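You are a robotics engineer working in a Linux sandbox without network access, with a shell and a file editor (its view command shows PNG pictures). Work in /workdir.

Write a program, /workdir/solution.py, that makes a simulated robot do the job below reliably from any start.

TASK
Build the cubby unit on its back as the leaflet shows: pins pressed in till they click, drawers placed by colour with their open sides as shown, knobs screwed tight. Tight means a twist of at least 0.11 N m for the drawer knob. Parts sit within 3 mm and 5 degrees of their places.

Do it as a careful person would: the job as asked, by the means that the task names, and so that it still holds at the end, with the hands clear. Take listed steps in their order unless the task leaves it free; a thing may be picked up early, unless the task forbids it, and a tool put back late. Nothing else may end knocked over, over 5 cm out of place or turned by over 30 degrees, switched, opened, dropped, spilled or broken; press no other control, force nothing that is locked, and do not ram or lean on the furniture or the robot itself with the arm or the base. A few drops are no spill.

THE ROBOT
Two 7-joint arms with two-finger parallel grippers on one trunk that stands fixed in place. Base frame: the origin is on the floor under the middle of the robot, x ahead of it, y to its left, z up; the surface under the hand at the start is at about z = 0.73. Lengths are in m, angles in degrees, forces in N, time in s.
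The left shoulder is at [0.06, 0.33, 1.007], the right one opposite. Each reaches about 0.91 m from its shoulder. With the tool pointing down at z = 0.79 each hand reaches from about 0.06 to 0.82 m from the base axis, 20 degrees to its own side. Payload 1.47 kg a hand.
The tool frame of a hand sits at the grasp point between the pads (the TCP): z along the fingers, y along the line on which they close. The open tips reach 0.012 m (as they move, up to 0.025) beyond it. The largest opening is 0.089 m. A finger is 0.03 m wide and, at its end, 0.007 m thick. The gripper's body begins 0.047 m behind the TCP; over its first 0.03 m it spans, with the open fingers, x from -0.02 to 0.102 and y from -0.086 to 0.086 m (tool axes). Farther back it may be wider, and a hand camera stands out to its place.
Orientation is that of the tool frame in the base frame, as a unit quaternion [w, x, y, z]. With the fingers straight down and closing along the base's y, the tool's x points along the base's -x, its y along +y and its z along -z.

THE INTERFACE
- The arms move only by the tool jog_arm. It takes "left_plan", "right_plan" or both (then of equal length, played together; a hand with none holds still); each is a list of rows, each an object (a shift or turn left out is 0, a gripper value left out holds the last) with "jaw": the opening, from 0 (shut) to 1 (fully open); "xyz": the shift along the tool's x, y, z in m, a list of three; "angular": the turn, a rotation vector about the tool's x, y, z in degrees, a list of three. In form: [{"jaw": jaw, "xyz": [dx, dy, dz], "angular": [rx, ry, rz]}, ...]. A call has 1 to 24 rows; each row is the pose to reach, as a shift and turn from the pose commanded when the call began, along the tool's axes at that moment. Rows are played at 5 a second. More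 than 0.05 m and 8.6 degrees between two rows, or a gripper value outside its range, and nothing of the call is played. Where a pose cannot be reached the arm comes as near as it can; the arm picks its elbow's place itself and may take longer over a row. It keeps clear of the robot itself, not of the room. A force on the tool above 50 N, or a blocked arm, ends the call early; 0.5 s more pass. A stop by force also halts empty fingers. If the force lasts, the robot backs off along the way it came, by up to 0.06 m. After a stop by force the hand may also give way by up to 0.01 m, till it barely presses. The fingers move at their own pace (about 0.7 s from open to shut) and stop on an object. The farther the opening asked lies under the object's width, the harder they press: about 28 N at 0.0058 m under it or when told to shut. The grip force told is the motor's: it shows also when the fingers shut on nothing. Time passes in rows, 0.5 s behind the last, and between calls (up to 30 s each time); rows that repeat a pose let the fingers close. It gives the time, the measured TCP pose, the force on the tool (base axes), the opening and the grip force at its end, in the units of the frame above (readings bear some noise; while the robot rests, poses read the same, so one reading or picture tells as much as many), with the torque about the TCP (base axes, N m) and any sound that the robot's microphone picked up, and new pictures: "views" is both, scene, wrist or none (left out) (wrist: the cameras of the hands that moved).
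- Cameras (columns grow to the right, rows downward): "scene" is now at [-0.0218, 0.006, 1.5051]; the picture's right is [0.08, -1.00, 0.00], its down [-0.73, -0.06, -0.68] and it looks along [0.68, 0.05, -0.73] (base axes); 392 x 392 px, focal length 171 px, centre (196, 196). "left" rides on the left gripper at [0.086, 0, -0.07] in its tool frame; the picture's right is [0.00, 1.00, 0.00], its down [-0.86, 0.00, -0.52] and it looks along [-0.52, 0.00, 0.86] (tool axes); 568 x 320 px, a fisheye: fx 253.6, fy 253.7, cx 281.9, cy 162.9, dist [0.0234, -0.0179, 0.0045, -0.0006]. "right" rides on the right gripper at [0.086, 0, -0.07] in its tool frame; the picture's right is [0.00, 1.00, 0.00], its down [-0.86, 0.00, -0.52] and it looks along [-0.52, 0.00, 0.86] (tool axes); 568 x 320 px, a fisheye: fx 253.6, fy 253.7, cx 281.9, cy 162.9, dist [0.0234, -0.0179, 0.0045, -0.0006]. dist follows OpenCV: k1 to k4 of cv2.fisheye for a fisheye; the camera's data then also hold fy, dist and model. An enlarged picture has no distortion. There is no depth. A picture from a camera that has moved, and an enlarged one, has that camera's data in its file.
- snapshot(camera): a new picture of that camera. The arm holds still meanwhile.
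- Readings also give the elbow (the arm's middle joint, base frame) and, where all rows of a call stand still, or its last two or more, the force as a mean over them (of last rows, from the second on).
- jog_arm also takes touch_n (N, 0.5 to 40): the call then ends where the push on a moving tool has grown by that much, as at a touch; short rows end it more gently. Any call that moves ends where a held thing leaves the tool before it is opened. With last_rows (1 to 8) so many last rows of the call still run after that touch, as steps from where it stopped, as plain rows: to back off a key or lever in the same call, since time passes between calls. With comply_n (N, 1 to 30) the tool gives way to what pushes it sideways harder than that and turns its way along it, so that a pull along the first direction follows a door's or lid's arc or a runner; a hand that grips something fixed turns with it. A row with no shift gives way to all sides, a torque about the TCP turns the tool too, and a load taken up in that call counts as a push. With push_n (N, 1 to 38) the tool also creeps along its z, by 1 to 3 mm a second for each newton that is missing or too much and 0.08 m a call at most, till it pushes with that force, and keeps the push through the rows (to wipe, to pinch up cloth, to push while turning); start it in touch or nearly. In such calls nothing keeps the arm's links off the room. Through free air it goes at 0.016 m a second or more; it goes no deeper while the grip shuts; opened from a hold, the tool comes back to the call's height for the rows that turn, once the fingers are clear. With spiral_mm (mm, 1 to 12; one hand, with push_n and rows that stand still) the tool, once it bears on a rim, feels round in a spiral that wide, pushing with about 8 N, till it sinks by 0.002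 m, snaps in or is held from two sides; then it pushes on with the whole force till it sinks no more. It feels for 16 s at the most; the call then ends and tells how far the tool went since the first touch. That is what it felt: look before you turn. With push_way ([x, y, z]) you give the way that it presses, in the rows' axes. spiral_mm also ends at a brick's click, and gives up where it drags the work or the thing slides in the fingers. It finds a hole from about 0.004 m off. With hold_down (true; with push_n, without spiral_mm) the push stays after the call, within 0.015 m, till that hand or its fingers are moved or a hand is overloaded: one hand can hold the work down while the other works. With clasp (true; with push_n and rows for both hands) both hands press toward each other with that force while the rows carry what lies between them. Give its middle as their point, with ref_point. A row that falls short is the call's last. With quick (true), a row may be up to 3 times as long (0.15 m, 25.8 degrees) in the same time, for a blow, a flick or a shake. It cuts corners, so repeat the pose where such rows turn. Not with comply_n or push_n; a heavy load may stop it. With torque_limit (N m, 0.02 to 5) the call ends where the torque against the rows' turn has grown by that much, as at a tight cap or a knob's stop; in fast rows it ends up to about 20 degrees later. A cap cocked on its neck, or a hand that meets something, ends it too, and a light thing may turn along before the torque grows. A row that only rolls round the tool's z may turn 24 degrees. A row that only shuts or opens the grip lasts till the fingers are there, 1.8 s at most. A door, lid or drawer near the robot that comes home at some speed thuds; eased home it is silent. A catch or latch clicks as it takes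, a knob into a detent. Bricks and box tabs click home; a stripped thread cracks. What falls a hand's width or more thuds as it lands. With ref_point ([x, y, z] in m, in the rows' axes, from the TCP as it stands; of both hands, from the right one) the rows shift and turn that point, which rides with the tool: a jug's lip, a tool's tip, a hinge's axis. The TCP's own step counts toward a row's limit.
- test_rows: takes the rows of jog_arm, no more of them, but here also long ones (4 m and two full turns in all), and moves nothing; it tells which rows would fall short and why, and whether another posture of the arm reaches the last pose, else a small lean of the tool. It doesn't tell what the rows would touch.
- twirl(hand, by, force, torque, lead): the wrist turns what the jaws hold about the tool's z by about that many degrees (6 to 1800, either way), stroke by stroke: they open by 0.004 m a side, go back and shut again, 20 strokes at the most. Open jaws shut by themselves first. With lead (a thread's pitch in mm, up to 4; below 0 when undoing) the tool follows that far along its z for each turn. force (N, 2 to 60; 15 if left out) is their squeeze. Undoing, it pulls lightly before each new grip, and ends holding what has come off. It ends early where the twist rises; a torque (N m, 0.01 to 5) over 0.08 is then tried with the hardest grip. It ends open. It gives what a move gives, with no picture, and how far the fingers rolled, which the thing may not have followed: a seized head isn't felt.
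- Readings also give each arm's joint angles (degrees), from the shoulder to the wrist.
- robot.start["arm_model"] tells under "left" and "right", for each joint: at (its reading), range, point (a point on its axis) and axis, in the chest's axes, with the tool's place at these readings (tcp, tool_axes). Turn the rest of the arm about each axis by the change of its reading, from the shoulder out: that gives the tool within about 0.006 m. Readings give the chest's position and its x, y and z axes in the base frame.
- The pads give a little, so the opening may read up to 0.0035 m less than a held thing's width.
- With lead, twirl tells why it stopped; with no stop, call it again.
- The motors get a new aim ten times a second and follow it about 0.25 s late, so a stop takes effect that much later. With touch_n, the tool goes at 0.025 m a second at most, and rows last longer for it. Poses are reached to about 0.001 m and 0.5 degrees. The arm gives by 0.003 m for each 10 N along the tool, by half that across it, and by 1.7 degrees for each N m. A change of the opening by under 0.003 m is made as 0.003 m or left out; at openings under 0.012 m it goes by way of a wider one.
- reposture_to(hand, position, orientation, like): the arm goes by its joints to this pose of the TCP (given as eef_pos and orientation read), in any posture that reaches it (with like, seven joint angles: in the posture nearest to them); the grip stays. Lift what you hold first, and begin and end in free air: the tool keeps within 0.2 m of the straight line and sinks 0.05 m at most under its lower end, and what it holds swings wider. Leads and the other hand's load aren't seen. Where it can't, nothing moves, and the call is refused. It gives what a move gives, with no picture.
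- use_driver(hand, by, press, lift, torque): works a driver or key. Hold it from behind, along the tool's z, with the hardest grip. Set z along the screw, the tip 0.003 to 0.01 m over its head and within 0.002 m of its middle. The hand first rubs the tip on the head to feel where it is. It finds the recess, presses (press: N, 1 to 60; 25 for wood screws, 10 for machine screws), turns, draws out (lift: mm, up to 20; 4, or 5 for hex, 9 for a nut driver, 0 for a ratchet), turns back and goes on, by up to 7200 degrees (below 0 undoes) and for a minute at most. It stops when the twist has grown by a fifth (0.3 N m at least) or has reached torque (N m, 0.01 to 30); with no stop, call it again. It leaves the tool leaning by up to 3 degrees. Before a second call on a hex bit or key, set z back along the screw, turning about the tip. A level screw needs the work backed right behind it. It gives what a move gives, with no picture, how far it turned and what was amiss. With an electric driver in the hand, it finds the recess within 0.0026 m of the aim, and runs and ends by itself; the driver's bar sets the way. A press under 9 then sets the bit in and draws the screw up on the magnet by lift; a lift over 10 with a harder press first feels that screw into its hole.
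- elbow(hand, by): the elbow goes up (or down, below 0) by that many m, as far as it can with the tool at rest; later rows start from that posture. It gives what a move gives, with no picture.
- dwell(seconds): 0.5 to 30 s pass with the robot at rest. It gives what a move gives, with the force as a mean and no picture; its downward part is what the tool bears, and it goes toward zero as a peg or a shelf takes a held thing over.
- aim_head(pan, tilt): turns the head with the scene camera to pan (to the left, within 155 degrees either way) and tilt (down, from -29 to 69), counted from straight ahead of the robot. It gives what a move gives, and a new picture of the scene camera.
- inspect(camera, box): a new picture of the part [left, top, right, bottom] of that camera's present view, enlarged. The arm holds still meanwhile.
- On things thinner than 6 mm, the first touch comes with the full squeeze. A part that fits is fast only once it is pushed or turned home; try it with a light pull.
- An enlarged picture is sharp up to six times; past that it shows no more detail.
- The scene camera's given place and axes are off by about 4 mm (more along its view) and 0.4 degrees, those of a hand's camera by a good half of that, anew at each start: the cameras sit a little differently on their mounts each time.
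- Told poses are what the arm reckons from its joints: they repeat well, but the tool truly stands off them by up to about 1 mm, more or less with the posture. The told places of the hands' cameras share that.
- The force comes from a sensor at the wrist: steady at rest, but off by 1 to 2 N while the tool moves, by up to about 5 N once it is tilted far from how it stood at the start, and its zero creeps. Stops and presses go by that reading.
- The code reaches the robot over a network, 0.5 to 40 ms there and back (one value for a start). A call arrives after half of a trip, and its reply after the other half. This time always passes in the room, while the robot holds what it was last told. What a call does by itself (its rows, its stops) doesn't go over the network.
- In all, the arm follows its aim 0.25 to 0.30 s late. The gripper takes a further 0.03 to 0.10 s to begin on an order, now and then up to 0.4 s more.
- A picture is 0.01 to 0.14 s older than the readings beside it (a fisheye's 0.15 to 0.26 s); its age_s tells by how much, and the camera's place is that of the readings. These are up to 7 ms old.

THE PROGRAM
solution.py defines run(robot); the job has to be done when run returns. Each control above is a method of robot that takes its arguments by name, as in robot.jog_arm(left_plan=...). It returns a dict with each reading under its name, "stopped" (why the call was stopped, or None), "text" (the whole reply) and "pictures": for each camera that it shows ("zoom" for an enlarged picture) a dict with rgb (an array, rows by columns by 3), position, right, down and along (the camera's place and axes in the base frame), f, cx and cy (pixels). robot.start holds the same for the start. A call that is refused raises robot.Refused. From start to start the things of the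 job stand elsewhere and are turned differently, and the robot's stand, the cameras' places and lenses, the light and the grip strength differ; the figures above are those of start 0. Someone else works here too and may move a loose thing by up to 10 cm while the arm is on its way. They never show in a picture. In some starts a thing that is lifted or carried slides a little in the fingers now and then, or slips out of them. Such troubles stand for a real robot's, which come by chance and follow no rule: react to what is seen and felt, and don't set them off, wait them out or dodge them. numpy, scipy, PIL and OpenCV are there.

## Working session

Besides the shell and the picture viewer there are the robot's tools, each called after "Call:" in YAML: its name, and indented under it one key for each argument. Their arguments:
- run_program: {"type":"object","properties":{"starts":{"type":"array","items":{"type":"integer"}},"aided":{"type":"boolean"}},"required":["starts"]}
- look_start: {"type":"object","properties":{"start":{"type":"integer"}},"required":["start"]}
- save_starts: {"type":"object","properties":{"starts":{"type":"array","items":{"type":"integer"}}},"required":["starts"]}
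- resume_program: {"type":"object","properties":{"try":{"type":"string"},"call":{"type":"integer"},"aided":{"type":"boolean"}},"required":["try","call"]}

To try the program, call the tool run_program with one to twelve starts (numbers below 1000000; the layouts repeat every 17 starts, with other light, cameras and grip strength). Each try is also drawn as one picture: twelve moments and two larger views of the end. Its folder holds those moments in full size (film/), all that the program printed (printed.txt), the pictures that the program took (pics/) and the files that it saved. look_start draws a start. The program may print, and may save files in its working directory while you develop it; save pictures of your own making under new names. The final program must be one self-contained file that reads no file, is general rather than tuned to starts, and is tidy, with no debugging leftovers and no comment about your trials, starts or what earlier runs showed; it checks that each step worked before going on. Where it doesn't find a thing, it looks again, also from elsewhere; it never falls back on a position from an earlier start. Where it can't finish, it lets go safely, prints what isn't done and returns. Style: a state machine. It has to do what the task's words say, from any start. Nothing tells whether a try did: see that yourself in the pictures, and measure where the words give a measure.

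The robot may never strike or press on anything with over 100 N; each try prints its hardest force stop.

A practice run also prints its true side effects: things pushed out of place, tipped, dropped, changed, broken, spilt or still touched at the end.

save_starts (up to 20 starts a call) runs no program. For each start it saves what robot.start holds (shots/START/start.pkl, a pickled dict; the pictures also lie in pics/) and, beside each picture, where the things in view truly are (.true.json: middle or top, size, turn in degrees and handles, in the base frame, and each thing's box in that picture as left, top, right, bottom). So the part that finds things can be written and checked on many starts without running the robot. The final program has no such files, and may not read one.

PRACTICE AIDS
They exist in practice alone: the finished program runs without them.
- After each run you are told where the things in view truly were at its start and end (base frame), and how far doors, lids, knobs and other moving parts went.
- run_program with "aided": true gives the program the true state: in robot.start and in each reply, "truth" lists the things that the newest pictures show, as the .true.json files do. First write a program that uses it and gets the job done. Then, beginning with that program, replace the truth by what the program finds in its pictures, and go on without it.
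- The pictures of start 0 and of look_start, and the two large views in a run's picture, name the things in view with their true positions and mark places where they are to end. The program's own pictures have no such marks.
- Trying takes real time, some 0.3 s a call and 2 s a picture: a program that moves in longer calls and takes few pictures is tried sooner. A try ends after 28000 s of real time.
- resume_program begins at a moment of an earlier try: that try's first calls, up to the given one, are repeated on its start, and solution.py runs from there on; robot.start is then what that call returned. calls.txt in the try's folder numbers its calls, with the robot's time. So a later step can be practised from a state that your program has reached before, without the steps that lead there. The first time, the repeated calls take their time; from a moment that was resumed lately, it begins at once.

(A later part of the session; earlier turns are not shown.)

```bash
cd /workdir && cat parts/45_plan.py parts/35_eyes.py parts/20_rig.py
```

```text
# ---------------------------------------------------------------- planning

SPREAD, LET_GO = 0.014, 0.007
DIRECT_ENOUGH, LAST_RESORT = 9, 50
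Grasps = namedtuple('Grasps', 'tool width cost')
Leg = namedtuple('Leg', 'cost kind goal grasp')
Push = namedtuple('Push', 'cost arm part start end')


@cache
def grasps_of(shape):
    """The ways to hold a shape: the tool's poses in its frame, the widths and what each costs."""
    rows = []
    for grip in shape.grips:
        axes = [spin[:3, :3] @ grip.axis for spin in shape.symmetry] if shape.is_round else [grip.axis, -grip.axis]
        tools = np.array([frame(grip.point, axis, X if axis[2] else -Z) @ turn(Y, tilt)
                          @ shift(aside, 0, grip.bite - tip_length(grip.width))
                          for axis in axes for tilt in range(0, 360, 15) for aside in (0, -0.01, 0.01)])
        clear = (HAND + fingers(grip.width + 0.004)).gaps(tools, shape.solids) > 0.0015
        rows += [(tool, grip.width, grip.cost + 1.5 * (k % 3 > 0)) for k, tool in enumerate(tools) if clear[k]]
    return Grasps(*map(np.array, zip(*rows)))


def crowding(gaps):
    return np.where(gaps < 0.0005, np.inf, 2.5 * (1 - gaps / 0.012) ** 2)


def strains(arms, shape, poses, solids, spread=SPREAD, lean=62):
    """What it costs to take or to leave a part: by arm, by pose of the part and by grasp."""
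    grasps = grasps_of(shape)
    tools = np.array(poses)[:, None] @ grasps.tool
    costs = np.array([arm.approach(tools) for arm in arms])
    costs[:, angle_between(-Z, tools[..., :3, 2]) > lean] = np.inf
    for width in set(grasps.width):
        hand = HAND + fingers(width, width + spread)
        which = np.isfinite(costs).any(0) & (grasps.width == width)
        gaps = hand.gaps(tools[which], solids, -STANDOFF * tools[which][:, :3, 2])
        gaps[gaps > 0] = np.minimum(gaps[gaps > 0], hand.gaps(tools[which][gaps > 0], solids, 0.1 * Z))
        costs[:, which] += crowding(gaps)
    return costs


def pushes(arms, world, part):
    """Yields ways to push a part along with shut fingers, cheaper where it is better to take afterwards."""
    shape, solids, hand = part.shape, world.solids(part), HAND + fingers(0)
    lifted, foot = raised(part.pose, 0.002)[None], part.solids.bottom()
    snug = min(shape.solids.gaps(lifted, solids)[0], 0) - 0.002
    attitudes = [turn(lean, 20) @ turn(Z, roll) @ FINGERS_DOWN @ shift(0, 0, -tip_length(0))
                 for lean in (0 * Z, X, -X, Y, -Y) for roll in range(0, 360, 90)]
    for degrees, distance in itertools.product(range(0, 360, 45), (0.03, 0.06, 0.1)):
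        along = turn(Z, bearing(part.pose[:3, shape.size.argmax()]) + degrees)
        way = along[:3, 0]
        x, y, _ = apply(inv(world.origin), part.middle + distance * way)
        off_table = way @ (part.middle - world.origin[:3, 3]) > 0 and (x < -0.19 or abs(y) > 0.46)
        if off_table or shape.solids.gaps(lifted, solids, distance * way)[0] < snug:
            continue
        rear = part.middle - way / (2 * abs(way @ part.pose[:3, :3]) / shape.size).max()
        starts = np.array([shift(*(rear - back * way)[:2], height) @ along @ attitude for attitude in attitudes
                           for back in (0.012, 0.022, 0.05) for height in (foot + 0.004, part.middle[2] + 0.001)])
        sweeps = (distance - 0.008 + (rear - starts[:, :3, 3]) @ way)[:, None] * way
        ends = np.array([shift(sweep) @ start for sweep, start in zip(sweeps, starts)])
        room = np.minimum(hand.gaps(starts, solids + part.solids, -STANDOFF * starts[:, :3, 2]),
                          hand.gaps(starts, solids, sweeps))
        costs = np.array([np.maximum(arm.approach(starts), arm.approach(ends)) for arm in arms]) + crowding(room)
        a, k = np.unravel_index((costs + 100 * starts[:, 2, 3]).argmin(), costs.shape)
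        if costs[a, k] < np.inf:
            after = strains(arms, shape, [shift(distance * way) @ part.pose], solids) + grasps_of(shape).cost
            yield Push(costs[a, k] + min(after.min(), LAST_RESORT) - 40 * distance, arms[a], part, starts[k], ends[k])


class Routes:
    """For each arm and grasp, the cheapest next leg of a held part's way to the place of a step.

    A leg goes to the place itself, to a free spot on the mat for a new grasp, or to the other hand.
    A part that the step does not take, or not while others lie on the unit, is just to be set aside.
    """

    def __init__(self, arms, world, step, part):
        self.arms, self.world, self.part, self.shape = arms, world, part, part.shape
        self.grasps, self.solids = grasps_of(part.shape), world.solids(part)
        self.legs = [[Leg(np.inf, None, None, None)] * len(self.grasps.cost) for _ in arms]
        self.unfit = np.where(self.grasps.cost < MAKESHIFT, 0, np.inf)
        self.is_wanted = bool(step) and part.shape is step.shape and not step.part and set(world.strays()) <= {part}
        if self.is_wanted:
            rises, goals = zip(*((rise, raised(step.target @ symmetry, rise))
                                 for symmetry in self.shape.symmetry for rise in step.fit.rises))
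            costs = strains(arms, self.shape, goals, self.solids, LET_GO, step.fit.lean)
            self.offer(State.FIT, goals, costs + 60 * np.array(rises)[:, None] + self.unfit)

    def costs(self):
        return np.array([[leg.cost for leg in legs] for legs in self.legs])

    def offer(self, kind, goals, costs):
        """Takes over those goals that are cheaper than what is known; costs are by arm, goal and grasp."""
        for a, n in zip(*np.nonzero(costs.min(1) < self.costs())):
            self.legs[a][n] = Leg(costs[a, :, n].min(), kind, goals[costs[a, :, n].argmin()], None)

    def rests(self):
        """Poses in which the part may be set down: upright, or lying if it is not upright now."""
        upright = self.part.pose[2, 2] > 0.85
        attitudes = [np.eye(4)] * (self.shape is not PIN)
        if self.shape is PIN or not upright:
            attitudes += ([turn(Y, 83)] if self.shape.is_round
                          else [turn(X, 90), turn(X, -90)] if self.shape.size[1] == BOARD
                          else [turn(Y, 90) @ turn(Z, degrees) for degrees in (0, 90, 180, 270)])
        poses = [spot @ turn(Z, degrees) @ attitude @ shift(-self.shape.middle)
                 for spot in self.world.free_spots(self.part) for attitude in attitudes
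                 for degrees in range(0, 360, 45 if attitude[2, 2] < 1 else 30)]
        mat = self.world.origin[2, 3] + MAT_LEVEL
        poses = np.array([raised(pose, mat - self.shape.solids.at(pose).bottom()) for pose in poses])
        return poses[self.shape.solids.gaps(poses, self.solids[len(GROUND):]) > 0.006] if len(poses) else poses

    def allow_rests(self):
        """Adds legs to free spots; one from which no way on is known is the last resort."""
        rests = self.rests()
        if len(rests):
            costs = strains(self.arms, self.shape, rests, self.solids)
            for _ in range(3):
                rest_of_way = np.minimum(self.costs()[:, None], LAST_RESORT) * self.is_wanted
                onward = (costs + self.grasps.cost + rest_of_way).min((0, 2))
                self.offer(State.SET_DOWN, rests, costs + onward[:, None] + 6)

    def allow_handover(self, wanted):
        """Adds handovers in the air for the grasps that cost least by wanted."""
        poses = np.array([shift(0.45, 0, 1.08) @ turn(Z, a) @ turn(Y, b) @ turn(Z, c) @ shift(-self.shape.middle)
                          for a in range(0, 360, 30) for b in range(0, 181, 30) for c in range(0, 360, 30)])
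        onward, (tools, widths, _) = self.costs() + self.grasps.cost, self.grasps

        def efforts(arm, which):
            hands = poses[:, None] @ tools[which]
            return np.where(arm.outward * arm.wrist(hands)[..., 1] > 0.12, arm.effort(hands), np.inf)

        for a, (giver, taker) in enumerate(itertools.permutations(self.arms)):
            takes = np.argsort(onward[1 - a])[:150]
            takes = takes[widths[takes] == widths[takes[0]]]
            hand, taking = HAND + fingers(widths[takes[0]], widths[takes[0]] + SPREAD), efforts(taker, takes)
            for n in np.argsort(wanted[a])[:min(60, np.isfinite(wanted[a]).sum())]:
                giving = (HAND + fingers(widths[n], widths[n] + LET_GO)).at(tools[n])
                gaps = hand.gaps(tools[takes], giving, -STANDOFF * tools[takes, :3, 2])
                costs = (efforts(giver, [n]) + taking) / 2 + onward[1 - a, takes] + 3 * crowding(gaps - 0.003) + 8
                h, m = np.unravel_index(costs.argmin(), costs.shape)
                if costs[h, m] < self.legs[a][n].cost:
                    self.legs[a][n] = Leg(costs[h, m], State.HAND_OVER, poses[h], takes[m])

    def best(self, entry):
        """The cheapest total, arm and grasp, given what it costs to come to hold the part each way."""
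        if (entry + self.costs()).min() > DIRECT_ENOUGH:
            self.allow_rests()
        if (entry + self.costs()).min() > 2.5 * DIRECT_ENOUGH and not self.shape.is_round:
            self.allow_handover(entry + self.unfit)
        totals = entry + self.costs()
        return totals.min(), *np.unravel_index(totals.argmin(), totals.shape)


class Eyes:
    """Takes enlarged pictures with the three cameras."""

    def __init__(self, rig):
        self.rig = rig
        self.lenses = dict(rig.readings['pictures'])
        self.cameras = {'scene': Camera((0.005, 0.5)), 'left': Camera((0.002, 0.3)), 'right': Camera((0.002, 0.3))}
        self.seats = {arm.side: inv(arm.pose) @ told_pose(self.lenses[arm.side]) for arm in rig.arms}

    def picture(self, arm, point, radius):
        """A picture of the space round a point, from this arm's hand or else from the head."""
        name = arm.side if arm else 'scene'
        lens = self.lenses[name]
        local = apply(inv(arm.pose @ self.seats[name] if arm else told_pose(lens)), point)
        off_axis, angle = np.arctan2(norm(local[:2]), local[2]), np.arctan(radius / norm(local))
        pixel = (lens['cx'], lens['cy']) + lens['f'] * unit(local[:2]) * (off_axis if arm else np.tan(off_axis))
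        size = np.array(lens['rgb'].shape[1::-1])
        half = int(np.clip(lens['f'] * angle, size[0] / 12 + 1, 145))
        left, top = np.clip(pixel - half, 0, size - 2 * half).astype(int).tolist()
        reply = self.rig.call('inspect', camera=name, box=[left, top, left + 2 * half, top + 2 * half])
        screens = sum(fingers(arm.opening).at(arm.pose) if other is arm else other.solids for other in self.rig.arms)
        return View(reply['pictures']['zoom'], self.cameras[name], screens)

    def turn_head(self, pan):
        self.lenses['scene'] = self.rig.call('aim_head', pan=pan, tilt=50)['pictures']['scene']


def viewpoint(point, azimuth, slant, distance):
    """The tool's pose from which its camera sees the point above the fingers."""
    tool = turn(Z, azimuth + 180) @ turn(Y, 22 - slant) @ FINGERS_DOWN
    eye = point + distance * (turn(Z, azimuth) @ turn(Y, slant))[:3, 2]
    return shift(eye - tool[:3, :3] @ CAMERA) @ tool


# ---------------------------------------------------------------- arms

FULL_OPENING, STANDOFF = 0.0888, 0.075
CAMERA = np.array([0.086, 0, -0.07])
FINGERS_DOWN = turn(Y, 180)


def tip_length(opening):
    """How far the finger tips reach beyond the TCP."""
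    return np.interp(opening, [0, 0.0137, 0.0268, 0.04, 0.0532, 0.0708, FULL_OPENING],
                     [0.0243, 0.0255, 0.0254, 0.0242, 0.0227, 0.0186, 0.0124])


def fingers(opening, widest=None):
    """The room that the fingers take between two openings, in the tool frame."""
    widest = widest or opening
    inner, outer, tip, root = opening / 2, widest / 2, tip_length(opening), tip_length(widest) - 0.04
    one = np.array([(-0.015, 0.015, inner, inner + 0.007, root, tip),
                    (-0.015, 0.015, inner, outer + 0.007, root, tip_length(widest)),
                    (-0.009, 0.009, inner + 0.007, outer + 0.0145, root, tip - 0.008),
                    (-0.014, 0.014, inner + 0.003, outer + 0.021, root - 0.016, tip - 0.04),
                    (-0.014, 0.014, inner + 0.003, outer + 0.04, root - 0.045, tip - 0.052)])
    return Solids.of(*one, *(one * [1, 1, -1, -1, 1, 1]))


PALM = Solids.of((-0.028, 0.028, -0.054, 0.054, -0.1, -0.045))
HAND = PALM + Solids.of((-0.04, 0.04, -0.054, 0.054, -0.2, -0.1), (-0.065, 0.065, -0.065, 0.065, -0.31, -0.2),
                        (-0.057, -0.03, -0.02, 0.02, -0.12, -0.076), (0.07, 0.104, -0.018, 0.018, -0.1, -0.055),
                        (0.03, 0.09, -0.008, 0.008, -0.125, -0.085))


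class Rig:
    """The robot, its newest readings and its two arms."""

    def __init__(self, robot):
        self.robot = robot
        self.readings = dict(robot.start)
        self.arms = [Arm(self, side) for side in ('left', 'right')]

    def call(self, tool, **arguments):
        try:
            reply = getattr(self.robot, tool)(**arguments)
        except self.robot.Refused as refusal:
            raise Trouble(f'{tool} was refused: {refusal}') from refusal
        self.readings.update(reply)
        return reply

    def other(self, arm):
        return self.arms[arm is self.arms[0]]


class Arm:
    """One arm. It keeps track of the commanded pose, from which the rows count."""

    def __init__(self, rig, side):
        self.rig, self.side = rig, side
        model = rig.readings['arm_model'][side]
        points, tool_z = np.array(model['point']), np.array(model['tool_axes'][2])
        wrist_to_tcp = np.array(model['tcp']) - points[5]
        self.shoulder = points[0] + rig.readings['chest position']
        self.length = norm(points[3] - points[0]) + norm(points[4] - points[3])
        self.hand_length = wrist_to_tcp @ tool_z
        self.wrist_offset = norm(np.cross(wrist_to_tcp, tool_z))
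        self.roll_sense = -np.sign(np.dot(model['axis'][6], tool_z))
        self.outward = np.sign(self.shoulder[1])
        self.aim = self.pose
        self.mishaps = []

    def reading(self, name):
        return self.rig.readings[f'{self.side}_{name}']

    @property
    def pose(self):
        pose = shift(self.reading('eef_pos'))
        pose[:3, :3] = Rotation.from_quat(np.roll(self.reading('orientation'), -1)).as_matrix()
        return pose

    @property
    def opening(self):
        return self.reading('grip_width')

    @property
    def roll(self):
        """The last joint's angle, counted like the hand's turn about the vertical."""
        return self.roll_sense * self.reading('joint angles')[6]

    @property
    def wound_up(self):
        """Whether the shoulder has drifted far from the posture with the elbow on top."""
        return abs(self.reading('joint angles')[2]) > 55

    @property
    def solids(self):
        """The room that the arm takes, with the limbs drawn generously."""
        joints = [self.shoulder, np.array(self.reading('elbow')), self.wrist(self.pose)]
        limbs = sum(Solids.rod(0.125, -0.08, norm(end - start) + 0.08).at(frame(start, X + Y, end - start))
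                    for start, end in zip(joints, joints[1:]))
        return limbs + (HAND + fingers(self.opening)).at(self.pose)

    def wrist(self, poses):
        return poses[..., :3, 3] - self.hand_length * poses[..., :3, 2]

    def outreach(self, poses):
        return bearing(self.wrist(poses) - self.shoulder)

    def roll_for(self, poses, near=0.0):
        """The roll of the wrist that poses roughly take."""
        x, z = poses[..., :3, 0], poses[..., :3, 2]
        heading = bearing(x + x[..., 2:] * (z - Z) / np.maximum(1 - z[..., 2:], 1e-6))
        return near + wrapped(heading - self.outreach(poses) - near)

    def effort(self, poses):
        """How awkward poses are for this arm; infinite where they are out of reach."""
        tool_z, wrist = poses[..., :3, 2], self.wrist(poses)
        to_wrist = wrist - self.shoulder
        aside = norm(np.cross(to_wrist, tool_z), axis=-1)
        slack = self.length - np.hypot((to_wrist * tool_z).sum(-1), aside - self.wrist_offset)
        off_shoulders = np.hypot(to_wrist[..., 0], abs(wrist[..., 1]) - abs(self.shoulder[1]))
        roll = abs(self.roll_for(poses))
        effort = (np.maximum(0, 0.05 - slack) * 50 + np.maximum(0, roll - 115) / 15
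                  + np.maximum(0, 0.23 - off_shoulders) * 80 + (angle_between(-Z, tool_z) / 28) ** 2
                  + np.maximum(0, -self.outward * to_wrist[..., 1] - 0.4) * 12
                  + np.maximum(0, -self.outward * bearing(to_wrist) - 66) / 3
                  + np.maximum(0, 0.28 - norm(wrist[..., :2], axis=-1)) * 40)
        blame = sum(np.exp(-(apart(poses, pose, lever=0.15) / 0.11) ** 2) for pose in self.mishaps)
        return np.where((slack < 0.008) | (roll > 155) | (off_shoulders < 0.155) | (blame > 2.5), np.inf,
                        effort + 8 * blame)

    def approach(self, poses):
        """The greatest effort on the way to these poses along the fingers, and up from them."""
        return np.max([self.effort(way) for way in (poses, poses @ shift(0, 0, -STANDOFF), raised(poses, 0.1))], 0)

    def path(self, goals, step=0.048, degrees=8.3):
        """Rows along straight lines through the goals; the wrist turns the way that it is free to."""
        def lean(pose):
            return unit(np.cross(-Z, pose[:3, 2])) * angle_between(-Z, pose[:3, 2])

        rows, last = [], self.aim
        roll = self.roll_for(last, self.roll)
        for goal in goals:
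            next_roll = self.roll_for(goal, roll if norm(rotvec(inv(last) @ goal)) < 15 else 0)
            start, end = last[:3, 3], goal[:3, 3]
            heading = roll + self.outreach(last)
            swing = next_roll - roll + wrapped(self.outreach(goal) - self.outreach(last))
            count = int(np.ceil(max(norm(end - start) / step, 1e-6,
                                    1.1 * np.hypot(swing, norm(lean(goal) - lean(last))) / degrees)))
            for share in np.arange(1, count + 1) / count:
                rows.append(shift(start + share * (end - start)) @ turn(lean(last) + share * (lean(goal) - lean(last)))
                            @ turn(Z, heading + share * swing + 180) @ FINGERS_DOWN)
            last, roll = goal, next_roll
        return rows

    def plan(self, poses, opening=None):
        """The rows for these poses, as far as they stay within three quarters of a turn."""
        rows, last = [], np.zeros(3)
        for step in inv(self.aim) @ np.array(poses):
            last = min((rotvec(step) - whole * unit(rotvec(step)) for whole in (0, 360)),
                       key=lambda angles: norm(angles - last))
            if norm(last) > 270:
                break
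            rows.append({'xyz': step[:3, 3].tolist(), 'angular': last.tolist()})
            if opening is not None:
                rows[-1]['jaw'] = float(np.clip(opening / FULL_OPENING, 0, 1))
        return {f'{self.side}_plan': rows}

    def play(self, poses, opening=None, **options):
        """Plays rows until they end or a stop comes, and gives the last reply."""
        while True:
            batch, poses = poses[:20], poses[20:]
            reply = self.rig.call('jog_arm', **self.plan(batch, opening), **options)
            if "on the row's line" in (reply['stopped'] or ''):
                way = unit(batch[-1][:3, 3] - self.aim[:3, 3])
                self.aim = shift(way * (way @ (self.pose[:3, 3] - self.aim[:3, 3]))) @ self.aim
            else:
                self.aim = self.pose if reply['stopped'] else batch[-1]
            if reply['stopped'] or not poses:
                return reply

    def shortfall(self, goals):
        """The first pose on the way through these goals that the arm would not get to, if any."""
        poses = self.path(goals, step=0.3, degrees=45)[:17]
        found = re.search(r'fall short: row (\d+)', self.rig.call('test_rows', **self.plan(poses))['text'])
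        return poses[int(found[1]) - 1] if found else None

    def move(self, *goals, opening=None, settle=0):
        """Goes through the goals in free air, with a beat at each corner, and learns how far its aim is off."""
        way = [pose for goal in goals[:-1] for pose in (goal, goal)] + [goals[-1]] * (1 + settle)
        for _ in range(2):
            distance = apart(self.aim, goals[-1])
            reply = self.play(self.path(way), opening)
            lag, way = inv(goals[-1]) @ self.pose, [goals[-1]] * 2
            if reply['stopped']:
                raise Trouble(f'the {self.side} hand was stopped: {reply["stopped"]}')
            share = min(0.35 + 3 * distance + 150 * norm(lag[:3, 3]), 0.9)
            self.aim = goals[-1] @ shift(share * lag[:3, 3]) @ turn(rotvec(lag), 0.5 * share)
            if norm(lag[:3, 3]) < 0.004:
                return
        self.mishaps.append(goals[-1])
        raise OutOfReach(f'the {self.side} hand fell short')

    def reposture(self, goal):
        """Goes to a pose high up, with the elbow on top if there is a way to that."""
        quaternion = np.roll(Rotation.from_matrix(goal[:3, :3]).as_quat(), 1)
        like = np.array([-self.outward * self.outreach(goal), 0, 0, 110, 0, 70, self.roll_sense * self.roll_for(goal)])
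        where = {'hand': self.side, 'position': goal[:3, 3].tolist(), 'orientation': quaternion.tolist()}
        try:
            self.rig.call('reposture_to', **where, like=like.tolist())
        except Trouble:
            self.rig.call('reposture_to', **where)
        self.aim = self.pose

    def feel(self, goal, force, step=0.005):
        """Creeps to the goal and stops at a touch."""
        return self.play(self.path([goal], step=step), touch_n=force)

    def jaws(self, opening):
        return self.play([self.aim], opening)

    def twirl(self, **options):
        reply = self.rig.call('twirl', hand=self.side, **options)
        self.aim = self.pose
        return reply
```

```bash
cd /workdir && sed -n 1,330p parts/50_job.py
```

```text
# ---------------------------------------------------------------- the job

class State(Enum):
    FIND_KIT = auto()
    READ_LEAFLET = auto()
    CALIBRATE = auto()
    SURVEY = auto()
    CHOOSE = auto()
    SHOVE = auto()
    PICK = auto()
    ROUTE = auto()
    SET_DOWN = auto()
    HAND_OVER = auto()
    FIT = auto()
    FASTEN = auto()
    CHECK = auto()
    RECOVER = auto()
    REVIEW = auto()
    FINISH = auto()
    DONE = auto()


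AREAS = [(-0.13, -0.29), (0.09, -0.29), (-0.03, 0.29), (-0.1, 0), (-0.14, -0.4), (-0.16, -0.2), (0.13, -0.44),
         (0.13, 0), (0.13, 0.3), (-0.17, 0.3), (0, 0.5), (0, -0.58)]
AREA_REACH = 0.16
PATIENCE, SETBACKS = 16, 4
KNOB_PITCH, KNOB_TORQUE = 1.0, 0.16
PRESS_FORCES = (28, 36, 36)
HOVER = 0.03
IN_HAND = np.array([0.005, 0.002, 0.005, 0.5, 6, 0.5])
SLIPS = np.array([shift(x, 0, z + 0.015) @ turn(Y, degrees) @ shift(0, 0, -0.015) for degrees in range(-90, 91, 4)
                  for x in np.arange(-0.04, 0.041, 0.008) for z in np.arange(-0.04, 0.041, 0.008)])
PECKS = 0.0012 * np.array([(0, 0, 0), (0, 0, 0), (1, 0, 0), (-1, 0, 0), (0, 1, 0), (0, -1, 0),
                           (1.3, 1.3, 0), (-1.3, -1.3, 0), (1.3, -1.3, 0), (-1.3, 1.3, 0)])
Hold = namedtuple('Hold', 'arm part grasp')


class Job:
    """The state machine. Each state is the method of the same name, and gives the next state."""

    def __init__(self, robot):
        self.rig = Rig(robot)
        self.eyes = Eyes(self.rig)
        self.world = self.step = self.hold = self.routes = self.leg = self.push = None
        self.hint = self.watcher = self.trouble = None
        self.arm = self.rig.arms[0]
        self.holding = False
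        self.troubles = Counter()
        self.vain_surveys = self.setbacks = 0

    def run(self):
        state = State.FIND_KIT
        while state is not State.DONE:
            try:
                state = getattr(self, state.name.lower())()
            except Trouble as trouble:
                print(f'{state.name}: {trouble}')
                self.trouble = trouble
                self.troubles[self.step] += 1
                state = State.RECOVER if self.troubles[self.step] < PATIENCE else State.FINISH

    # ------------------------------------------------------------ getting about

    def park(self, arm):
        home = shift(0.3, 0.5 * arm.outward, 1.08) @ turn(Z, 180 + 35 * arm.outward) @ FINGERS_DOWN
        if apart(arm.aim, home) > 0.01:
            self.go(arm, home, FULL_OPENING)

    def travel(self, arm, goal, opening=None, onward=()):
        """Takes one hand to the goal, with the other out of its way."""
        self.watcher = None
        self.park(self.rig.other(arm))
        self.arm = arm
        self.go(arm, goal, opening, onward)

    def go(self, arm, goal, opening=None, onward=()):
        """Takes a hand and its load up, over everything and down to the goal, from where it is to go onward."""
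        laden = self.holding and self.hold.arm is arm
        body = HAND + fingers(min(arm.opening, opening or 1), max(arm.opening, opening or 0))
        if laden:
            body += self.hold.part.solids.at(inv(self.hold.part.pose @ self.hold.grasp))

        def way(height):
            return [raised(pose, max(0, height - pose[2, 3])) for pose in (arm.aim, goal)]

        height = min(arm.aim[2, 3], goal[2, 3])
        while self.world and height < 1.15:
            first, last = way(height)
            across = np.array([first, *arm.path([first, last])[len(arm.path([first])):]])
            if body.gaps(across, self.world.obstacles(laden and self.hold.part), horizon=0.02).min() > 0.016:
                break
            height += 0.015
        if arm.wound_up and not laden or arm.shortfall([*way(height), goal, *onward]) is not None:
            arm.play(arm.path(way(height + 0.06)[:1]))
            for pose in way(height + 0.06):
                with suppress(Trouble):
                    arm.reposture(pose)
                missed = arm.shortfall([*way(height), goal, *onward])
                if missed is None:
                    break
            else:
                arm.mishaps.append(min([goal, *onward], key=lambda pose: apart(pose, missed, lever=0.15)))
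                raise OutOfReach(f'the {arm.side} arm cannot get there')
        first, last = way(height)
        if apart(first, arm.aim) > 0.001 and opening is not None:
            arm.move(first)
        corners = [pose for pose, end in ((first, arm.aim), (last, goal)) if apart(pose, end) > 0.001]
        arm.move(*corners, goal, opening=opening, settle=1)

    def descend(self, arm, tool, free):
        """Goes along the fingers to a pose, by feel over the last stretch."""
        arm.move(tool @ shift(0, 0, -free))
        if arm.feel(tool, 10)['stopped'] and norm(arm.pose[:3, 3] - tool[:3, 3]) > 0.003:
            arm.mishaps.append(tool)
            raise Trouble('the fingers met something on their way')

    def withdraw(self, arm, opening=None):
        """Lets go, and backs away along the fingers."""
        self.holding = False
        if opening:
            arm.jaws(opening)
        arm.move(arm.aim @ shift(0, 0, -STANDOFF), settle=1)

    # ------------------------------------------------------------ looking

    def viewpoints(self, arm, point, azimuths, slants, distances, *more_solids):
        """The poses from which a hand may look at a point, and what each costs."""
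        choices = np.array(list(itertools.product(azimuths, slants, distances)))
        poses = np.array([viewpoint(point, *choice) for choice in choices])
        solids = sum([self.world.obstacles(), *more_solids])
        gaps = (HAND + fingers(FULL_OPENING)).gaps(poses, solids, horizon=0.04)
        return poses, (arm.effort(poses) + crowding(gaps - 0.028) + abs(choices[:, 1] - slants[0]) / 12
                       + 10 * abs(choices[:, 2] - distances[0]))

    def views_of(self, arm, point, radius, rolls):
        """Pictures of a point from several sides with one hand; sides that it does not get to are left out."""
        views = []
        for roll in rolls:
            poses, costs = self.viewpoints(arm, point, [bearing(point - arm.shoulder) + roll],
                                           range(30, -41, -10), (0.32, 0.27))
            if np.isfinite(costs.min()):
                with suppress(OutOfReach):
                    self.travel(arm, poses[costs.argmin()], FULL_OPENING)
                    views.append(self.eyes.picture(arm, point, radius))
        return views

    def watch(self):
        """Brings the free hand to where it sees the held part from aside, face on and from the robot's side."""
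        arm, part, grasp = self.hold
        watcher, pose = self.rig.other(arm), arm.pose @ inv(grasp)
        middle, points = apply(pose, part.shape.middle), apply(pose, part.shape.sketch.point)
        for _ in range(2):
            poses, costs = self.viewpoints(watcher, middle - 0.03 * Z, range(0, 360, 15), (60, 50, 40),
                                           (0.3, 0.36, 0.42), arm.solids)
            eyes = (poses @ [*CAMERA, 1])[:, :3]
            sights = unit((middle - eyes) * [1, 1, 0])
            costs += (6 * (1 - abs(sights @ arm.pose[:3, 1])) + [6 * arm.solids.hide(eye, points).mean() for eye in eyes]
                      + (part.shape in DRAWERS.values()) * 12 * np.maximum(0, 0.6 - sights[:, 0]))
            costs[watcher.outward * (eyes - middle)[:, 1] < 0.15] = np.inf
            if np.isfinite(costs.min()):
                with suppress(OutOfReach):
                    self.go(watcher, poses[costs.argmin()], FULL_OPENING)
                    self.watcher = watcher
                    return

    def look_round(self, centre, least):
        """Brings the knowledge of one area up to date from the nearer hand and from the head."""
        arm = min(self.rig.arms, key=lambda arm: norm(arm.shoulder - centre))
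        rolls = np.array([-110, 0, 110]) * arm.outward + (0, 25, -25)[self.vain_surveys % 3]
        views = self.views_of(arm, centre, 0.21, rolls)
        self.park(arm)
        views.append(self.eyes.picture(None, centre, 0.21))
        if len(views) > 1:
            self.world.update(views, centre, AREA_REACH, least)

    def close_look(self, part, *arms):
        """Pictures of a part from where these hands are, or from the head for None."""
        radius = 0.6 * norm(np.subtract(*part.solids[:1].bounds())) + 0.03
        return [self.eyes.picture(arm, part.middle, radius) for arm in arms]

    def look_at_place(self, part):
        """Pictures of a part over the unit from the hand and from aside, in line with the unit as the hand sees it."""
        point = (part.middle + self.step.target[:3, 3]) / 2
        radius = max(0.6 * norm(part.shape.size) + 0.03, 0.09)
        views = [self.eyes.picture(arm, point, radius) for arm in (self.arm, self.watcher)]
        self.world.align(views)
        return views

    def check_hold(self):
        """Makes sure that the part is still held."""
        arm, part, grasp = self.hold
        if not self.grips():
            raise Trouble(f'the {part.shape.name} is no longer held')
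        part.pose, part.slack = arm.pose @ inv(grasp), IN_HAND

    def measure_hold(self, views):
        """Finds how the part sits in the fingers, and tells whether it has slid in them."""
        arm, part, _ = self.hold
        solids = self.world.solids(part)

        def best_from(starts):
            found = [locate(part.shape, start, views, solids, IN_HAND, arm.pose) for start in starts]
            return max(found, key=lambda guess: guess[1] - min(6 * apart(guess[0], part.pose), 0.1))

        pose, score = best_from(raised(part.pose, -slide) for slide in (0, 0.008, 0.016))
        if score < 0.3 and not part.shape.is_round:
            slid = arm.pose @ SLIPS @ inv(arm.pose) @ part.pose
            pose, score = best_from([pose, *climb(part.shape, slid, views, IN_HAND, arm.pose, keep=6)])
            if score < 0.24:
                raise Trouble(f'the {part.shape.name} does not show in the fingers')
        has_slid = apart(pose, part.pose) > 0.004
        if has_slid:
            part.pose = pose
        self.world.confirm(part, views, axes=arm.pose, least=0)
        self.hold = Hold(arm, part, inv(part.pose) @ arm.pose)
        return has_slid

    def search_again(self, part, hint):
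        """Has a loose part looked for anew, and after many setbacks all of its kind."""
        for other in self.world.loose():
            if other is part or other.shape is part.shape and self.setbacks >= SETBACKS:
                self.world.forget(other)
        self.hold, self.hint, self.setbacks = None, hint, 0
        return State.SURVEY

    def nearest_grasp(self):
        return apart(self.hold.grasp, grasps_of(self.hold.part.shape).tool).argmin()

    @property
    def width(self):
        return grasps_of(self.hold.part.shape).width[self.nearest_grasp()]

    def grips(self):
        return abs(self.hold.arm.opening - self.width) < 0.0045

    # ------------------------------------------------------------ states

    def find_kit(self):
        """Finds the back panel from the head."""
        for arm in self.rig.arms:
            self.park(arm)
        if self.troubles[None]:
            self.eyes.turn_head((0, 25, -25)[self.troubles[None] % 3])
        level = TABLE_HEIGHT - TABLE_LEVEL
        view = self.eyes.picture(None, np.array([0.55, 0, level]), 0.36)
        view.camera.estimate(view)
        spots = np.array([shift(x, y, level) for x in np.arange(0.3, 0.8, 0.012) for y in np.arange(-0.3, 0.3, 0.012)])
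        poses = np.concatenate([spots @ turn(Z, degrees) for degrees in range(-40, 41, 8)])
        origin = climb(PANEL, poses, [view], 2 * sliding(PANEL))[0]
        self.world = World(origin)
        if match(PANEL, origin, [view], FURNITURE.at(origin)) < 0.45 - 0.03 * self.troubles[None]:
            raise Trouble('the back panel is not in sight')
        view.camera.balance([view], origin)
        return State.READ_LEAFLET

    def read_leaflet(self):
        """Finds the leaflet on its stand, and reads the drawers' colours from its view from above."""
        world = self.world
        views = [self.eyes.picture(None, apply(world.origin, (0.26, 0.02, 0.1)), 0.36)]
        sloped = turn(Y, -60) @ shift(LEAFLET.size[0] / 2, 0, 0)
        poses = np.array([world.origin @ shift(x, y, TABLE_LEVEL + 0.003) @ turn(Z, degrees) @ sloped
                          for x in np.arange(0.14, 0.27, 0.012) for y in np.arange(-0.15, 0.2, 0.012)
                          for degrees in range(-24, 25, 3)])
        slack, solids = 2.5 * sliding(LEAFLET), FURNITURE.at(world.origin)
        pose = refine(LEAFLET, climb(LEAFLET, poses, views, slack)[0], views, solids, slack,
                      reaches=(0.008, 0.005, 0.003, 0.002))
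        squares = np.array([[(-0.103 + 0.39 * x + dx, -0.101 + 0.39 * y + dy, 0) for dx in (-0.007, 0.007)
                             for dy in (-0.007, 0.007)] for x, y in CELLS])
        shown = {colour: views[0].colour_at(views[0].project(apply(pose, squares)), COLOURS.index(colour))[0].mean(1)
                 for colour in DRAWERS}
        colours = [max(DRAWERS, key=lambda colour: shown[colour][k]) for k in range(len(CELLS))]
        if len(set(colours)) < len(CELLS):
            raise Trouble('the leaflet cannot be read')
        world.props = [Solids.of((-0.1485, 0.1485, -0.212, 0.212, -0.15, 0.001)).at(pose)]
        world.colours = colours
        return State.CALIBRATE

    def calibrate(self):
        """Fits the back panel and the three cameras to each other."""
        world, origin = self.world, self.world.origin
        overview, views = self.eyes.picture(None, origin[:3, 3], 0.17), []
        for arm in self.rig.arms:
            views += self.views_of(arm, origin[:3, 3], 0.19, arm.outward * np.array([-115, -10, 90]))
            for roll in arm.outward * np.array([120, 0, -120]):
                with suppress(OutOfReach):
                    self.travel(arm, shift(origin[:3, 3] + 0.06 * Z) @ turn(Z, arm.outreach(origin) + roll + 180)
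                                @ FINGERS_DOWN)
                    views.append(self.eyes.picture(arm, origin[:3, 3], 0.1))
            self.eyes.cameras[arm.side].balance(views, origin)
        nearer = locate(PANEL, origin, views, FURNITURE.at(origin), 3 * sliding(PANEL))[0]
        overview.camera.mount = inv(overview.told) @ nearer @ inv(origin) @ overview.pose
        views.append(overview)
        world.origin = refine(PANEL, nearer, views, FURNITURE.at(nearer), sliding(PANEL) * [7, 7, 1, 1, 1, 3],
                              cameras=list(self.eyes.cameras.values()),
                              reaches=(0.008, 0.005, 0.003, 0.002, 0.001, 0.001))
        for camera in self.eyes.cameras.values():
            camera.balance(views, world.origin)
            own = [view for view in views if view.camera is camera]
            if match(PANEL, world.origin, own, FURNITURE.at(world.origin)) < 0.35:
                raise Trouble('a camera does not show the back panel where the others do')
        world.steps = leaflet_steps(world.origin, world.colours)
        return State.SURVEY

    def survey(self):
        """Looks for what is missing: at first for everything, later for the part that is needed, and at the unit."""
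        world, first = self.world, not self.world.parts
        areas = [apply(world.origin, (x, y, 0.02)) for x, y in AREAS]
        if self.hint is not None:
            areas = [np.array([*self.hint[:2], areas[0][2]]), *sorted(areas, key=lambda area: norm(area - self.hint))]
        for centre in areas:
            self.look_round(centre, least=max(0.35 - 0.03 * self.vain_surveys, 0.28))
            if not world.missing() or self.step and self.step.shape not in world.missing():
                self.vain_surveys = 0
                break
        else:
            self.vain_surveys += 1
        if first:
            world.add_racks()
        if any(step.tried for step in world.steps):
            self.look_round(apply(world.origin, (0, 0, 0.06)), least=0.36)
        self.hint = None
        return State.CHOOSE

    def choose(self):
        """Takes up the first step that is not done, and plans a part's way for it."""
        self.step = step = next((step for step in self.world.steps if not step.done), None)
        if step is None:
            return State.REVIEW
```

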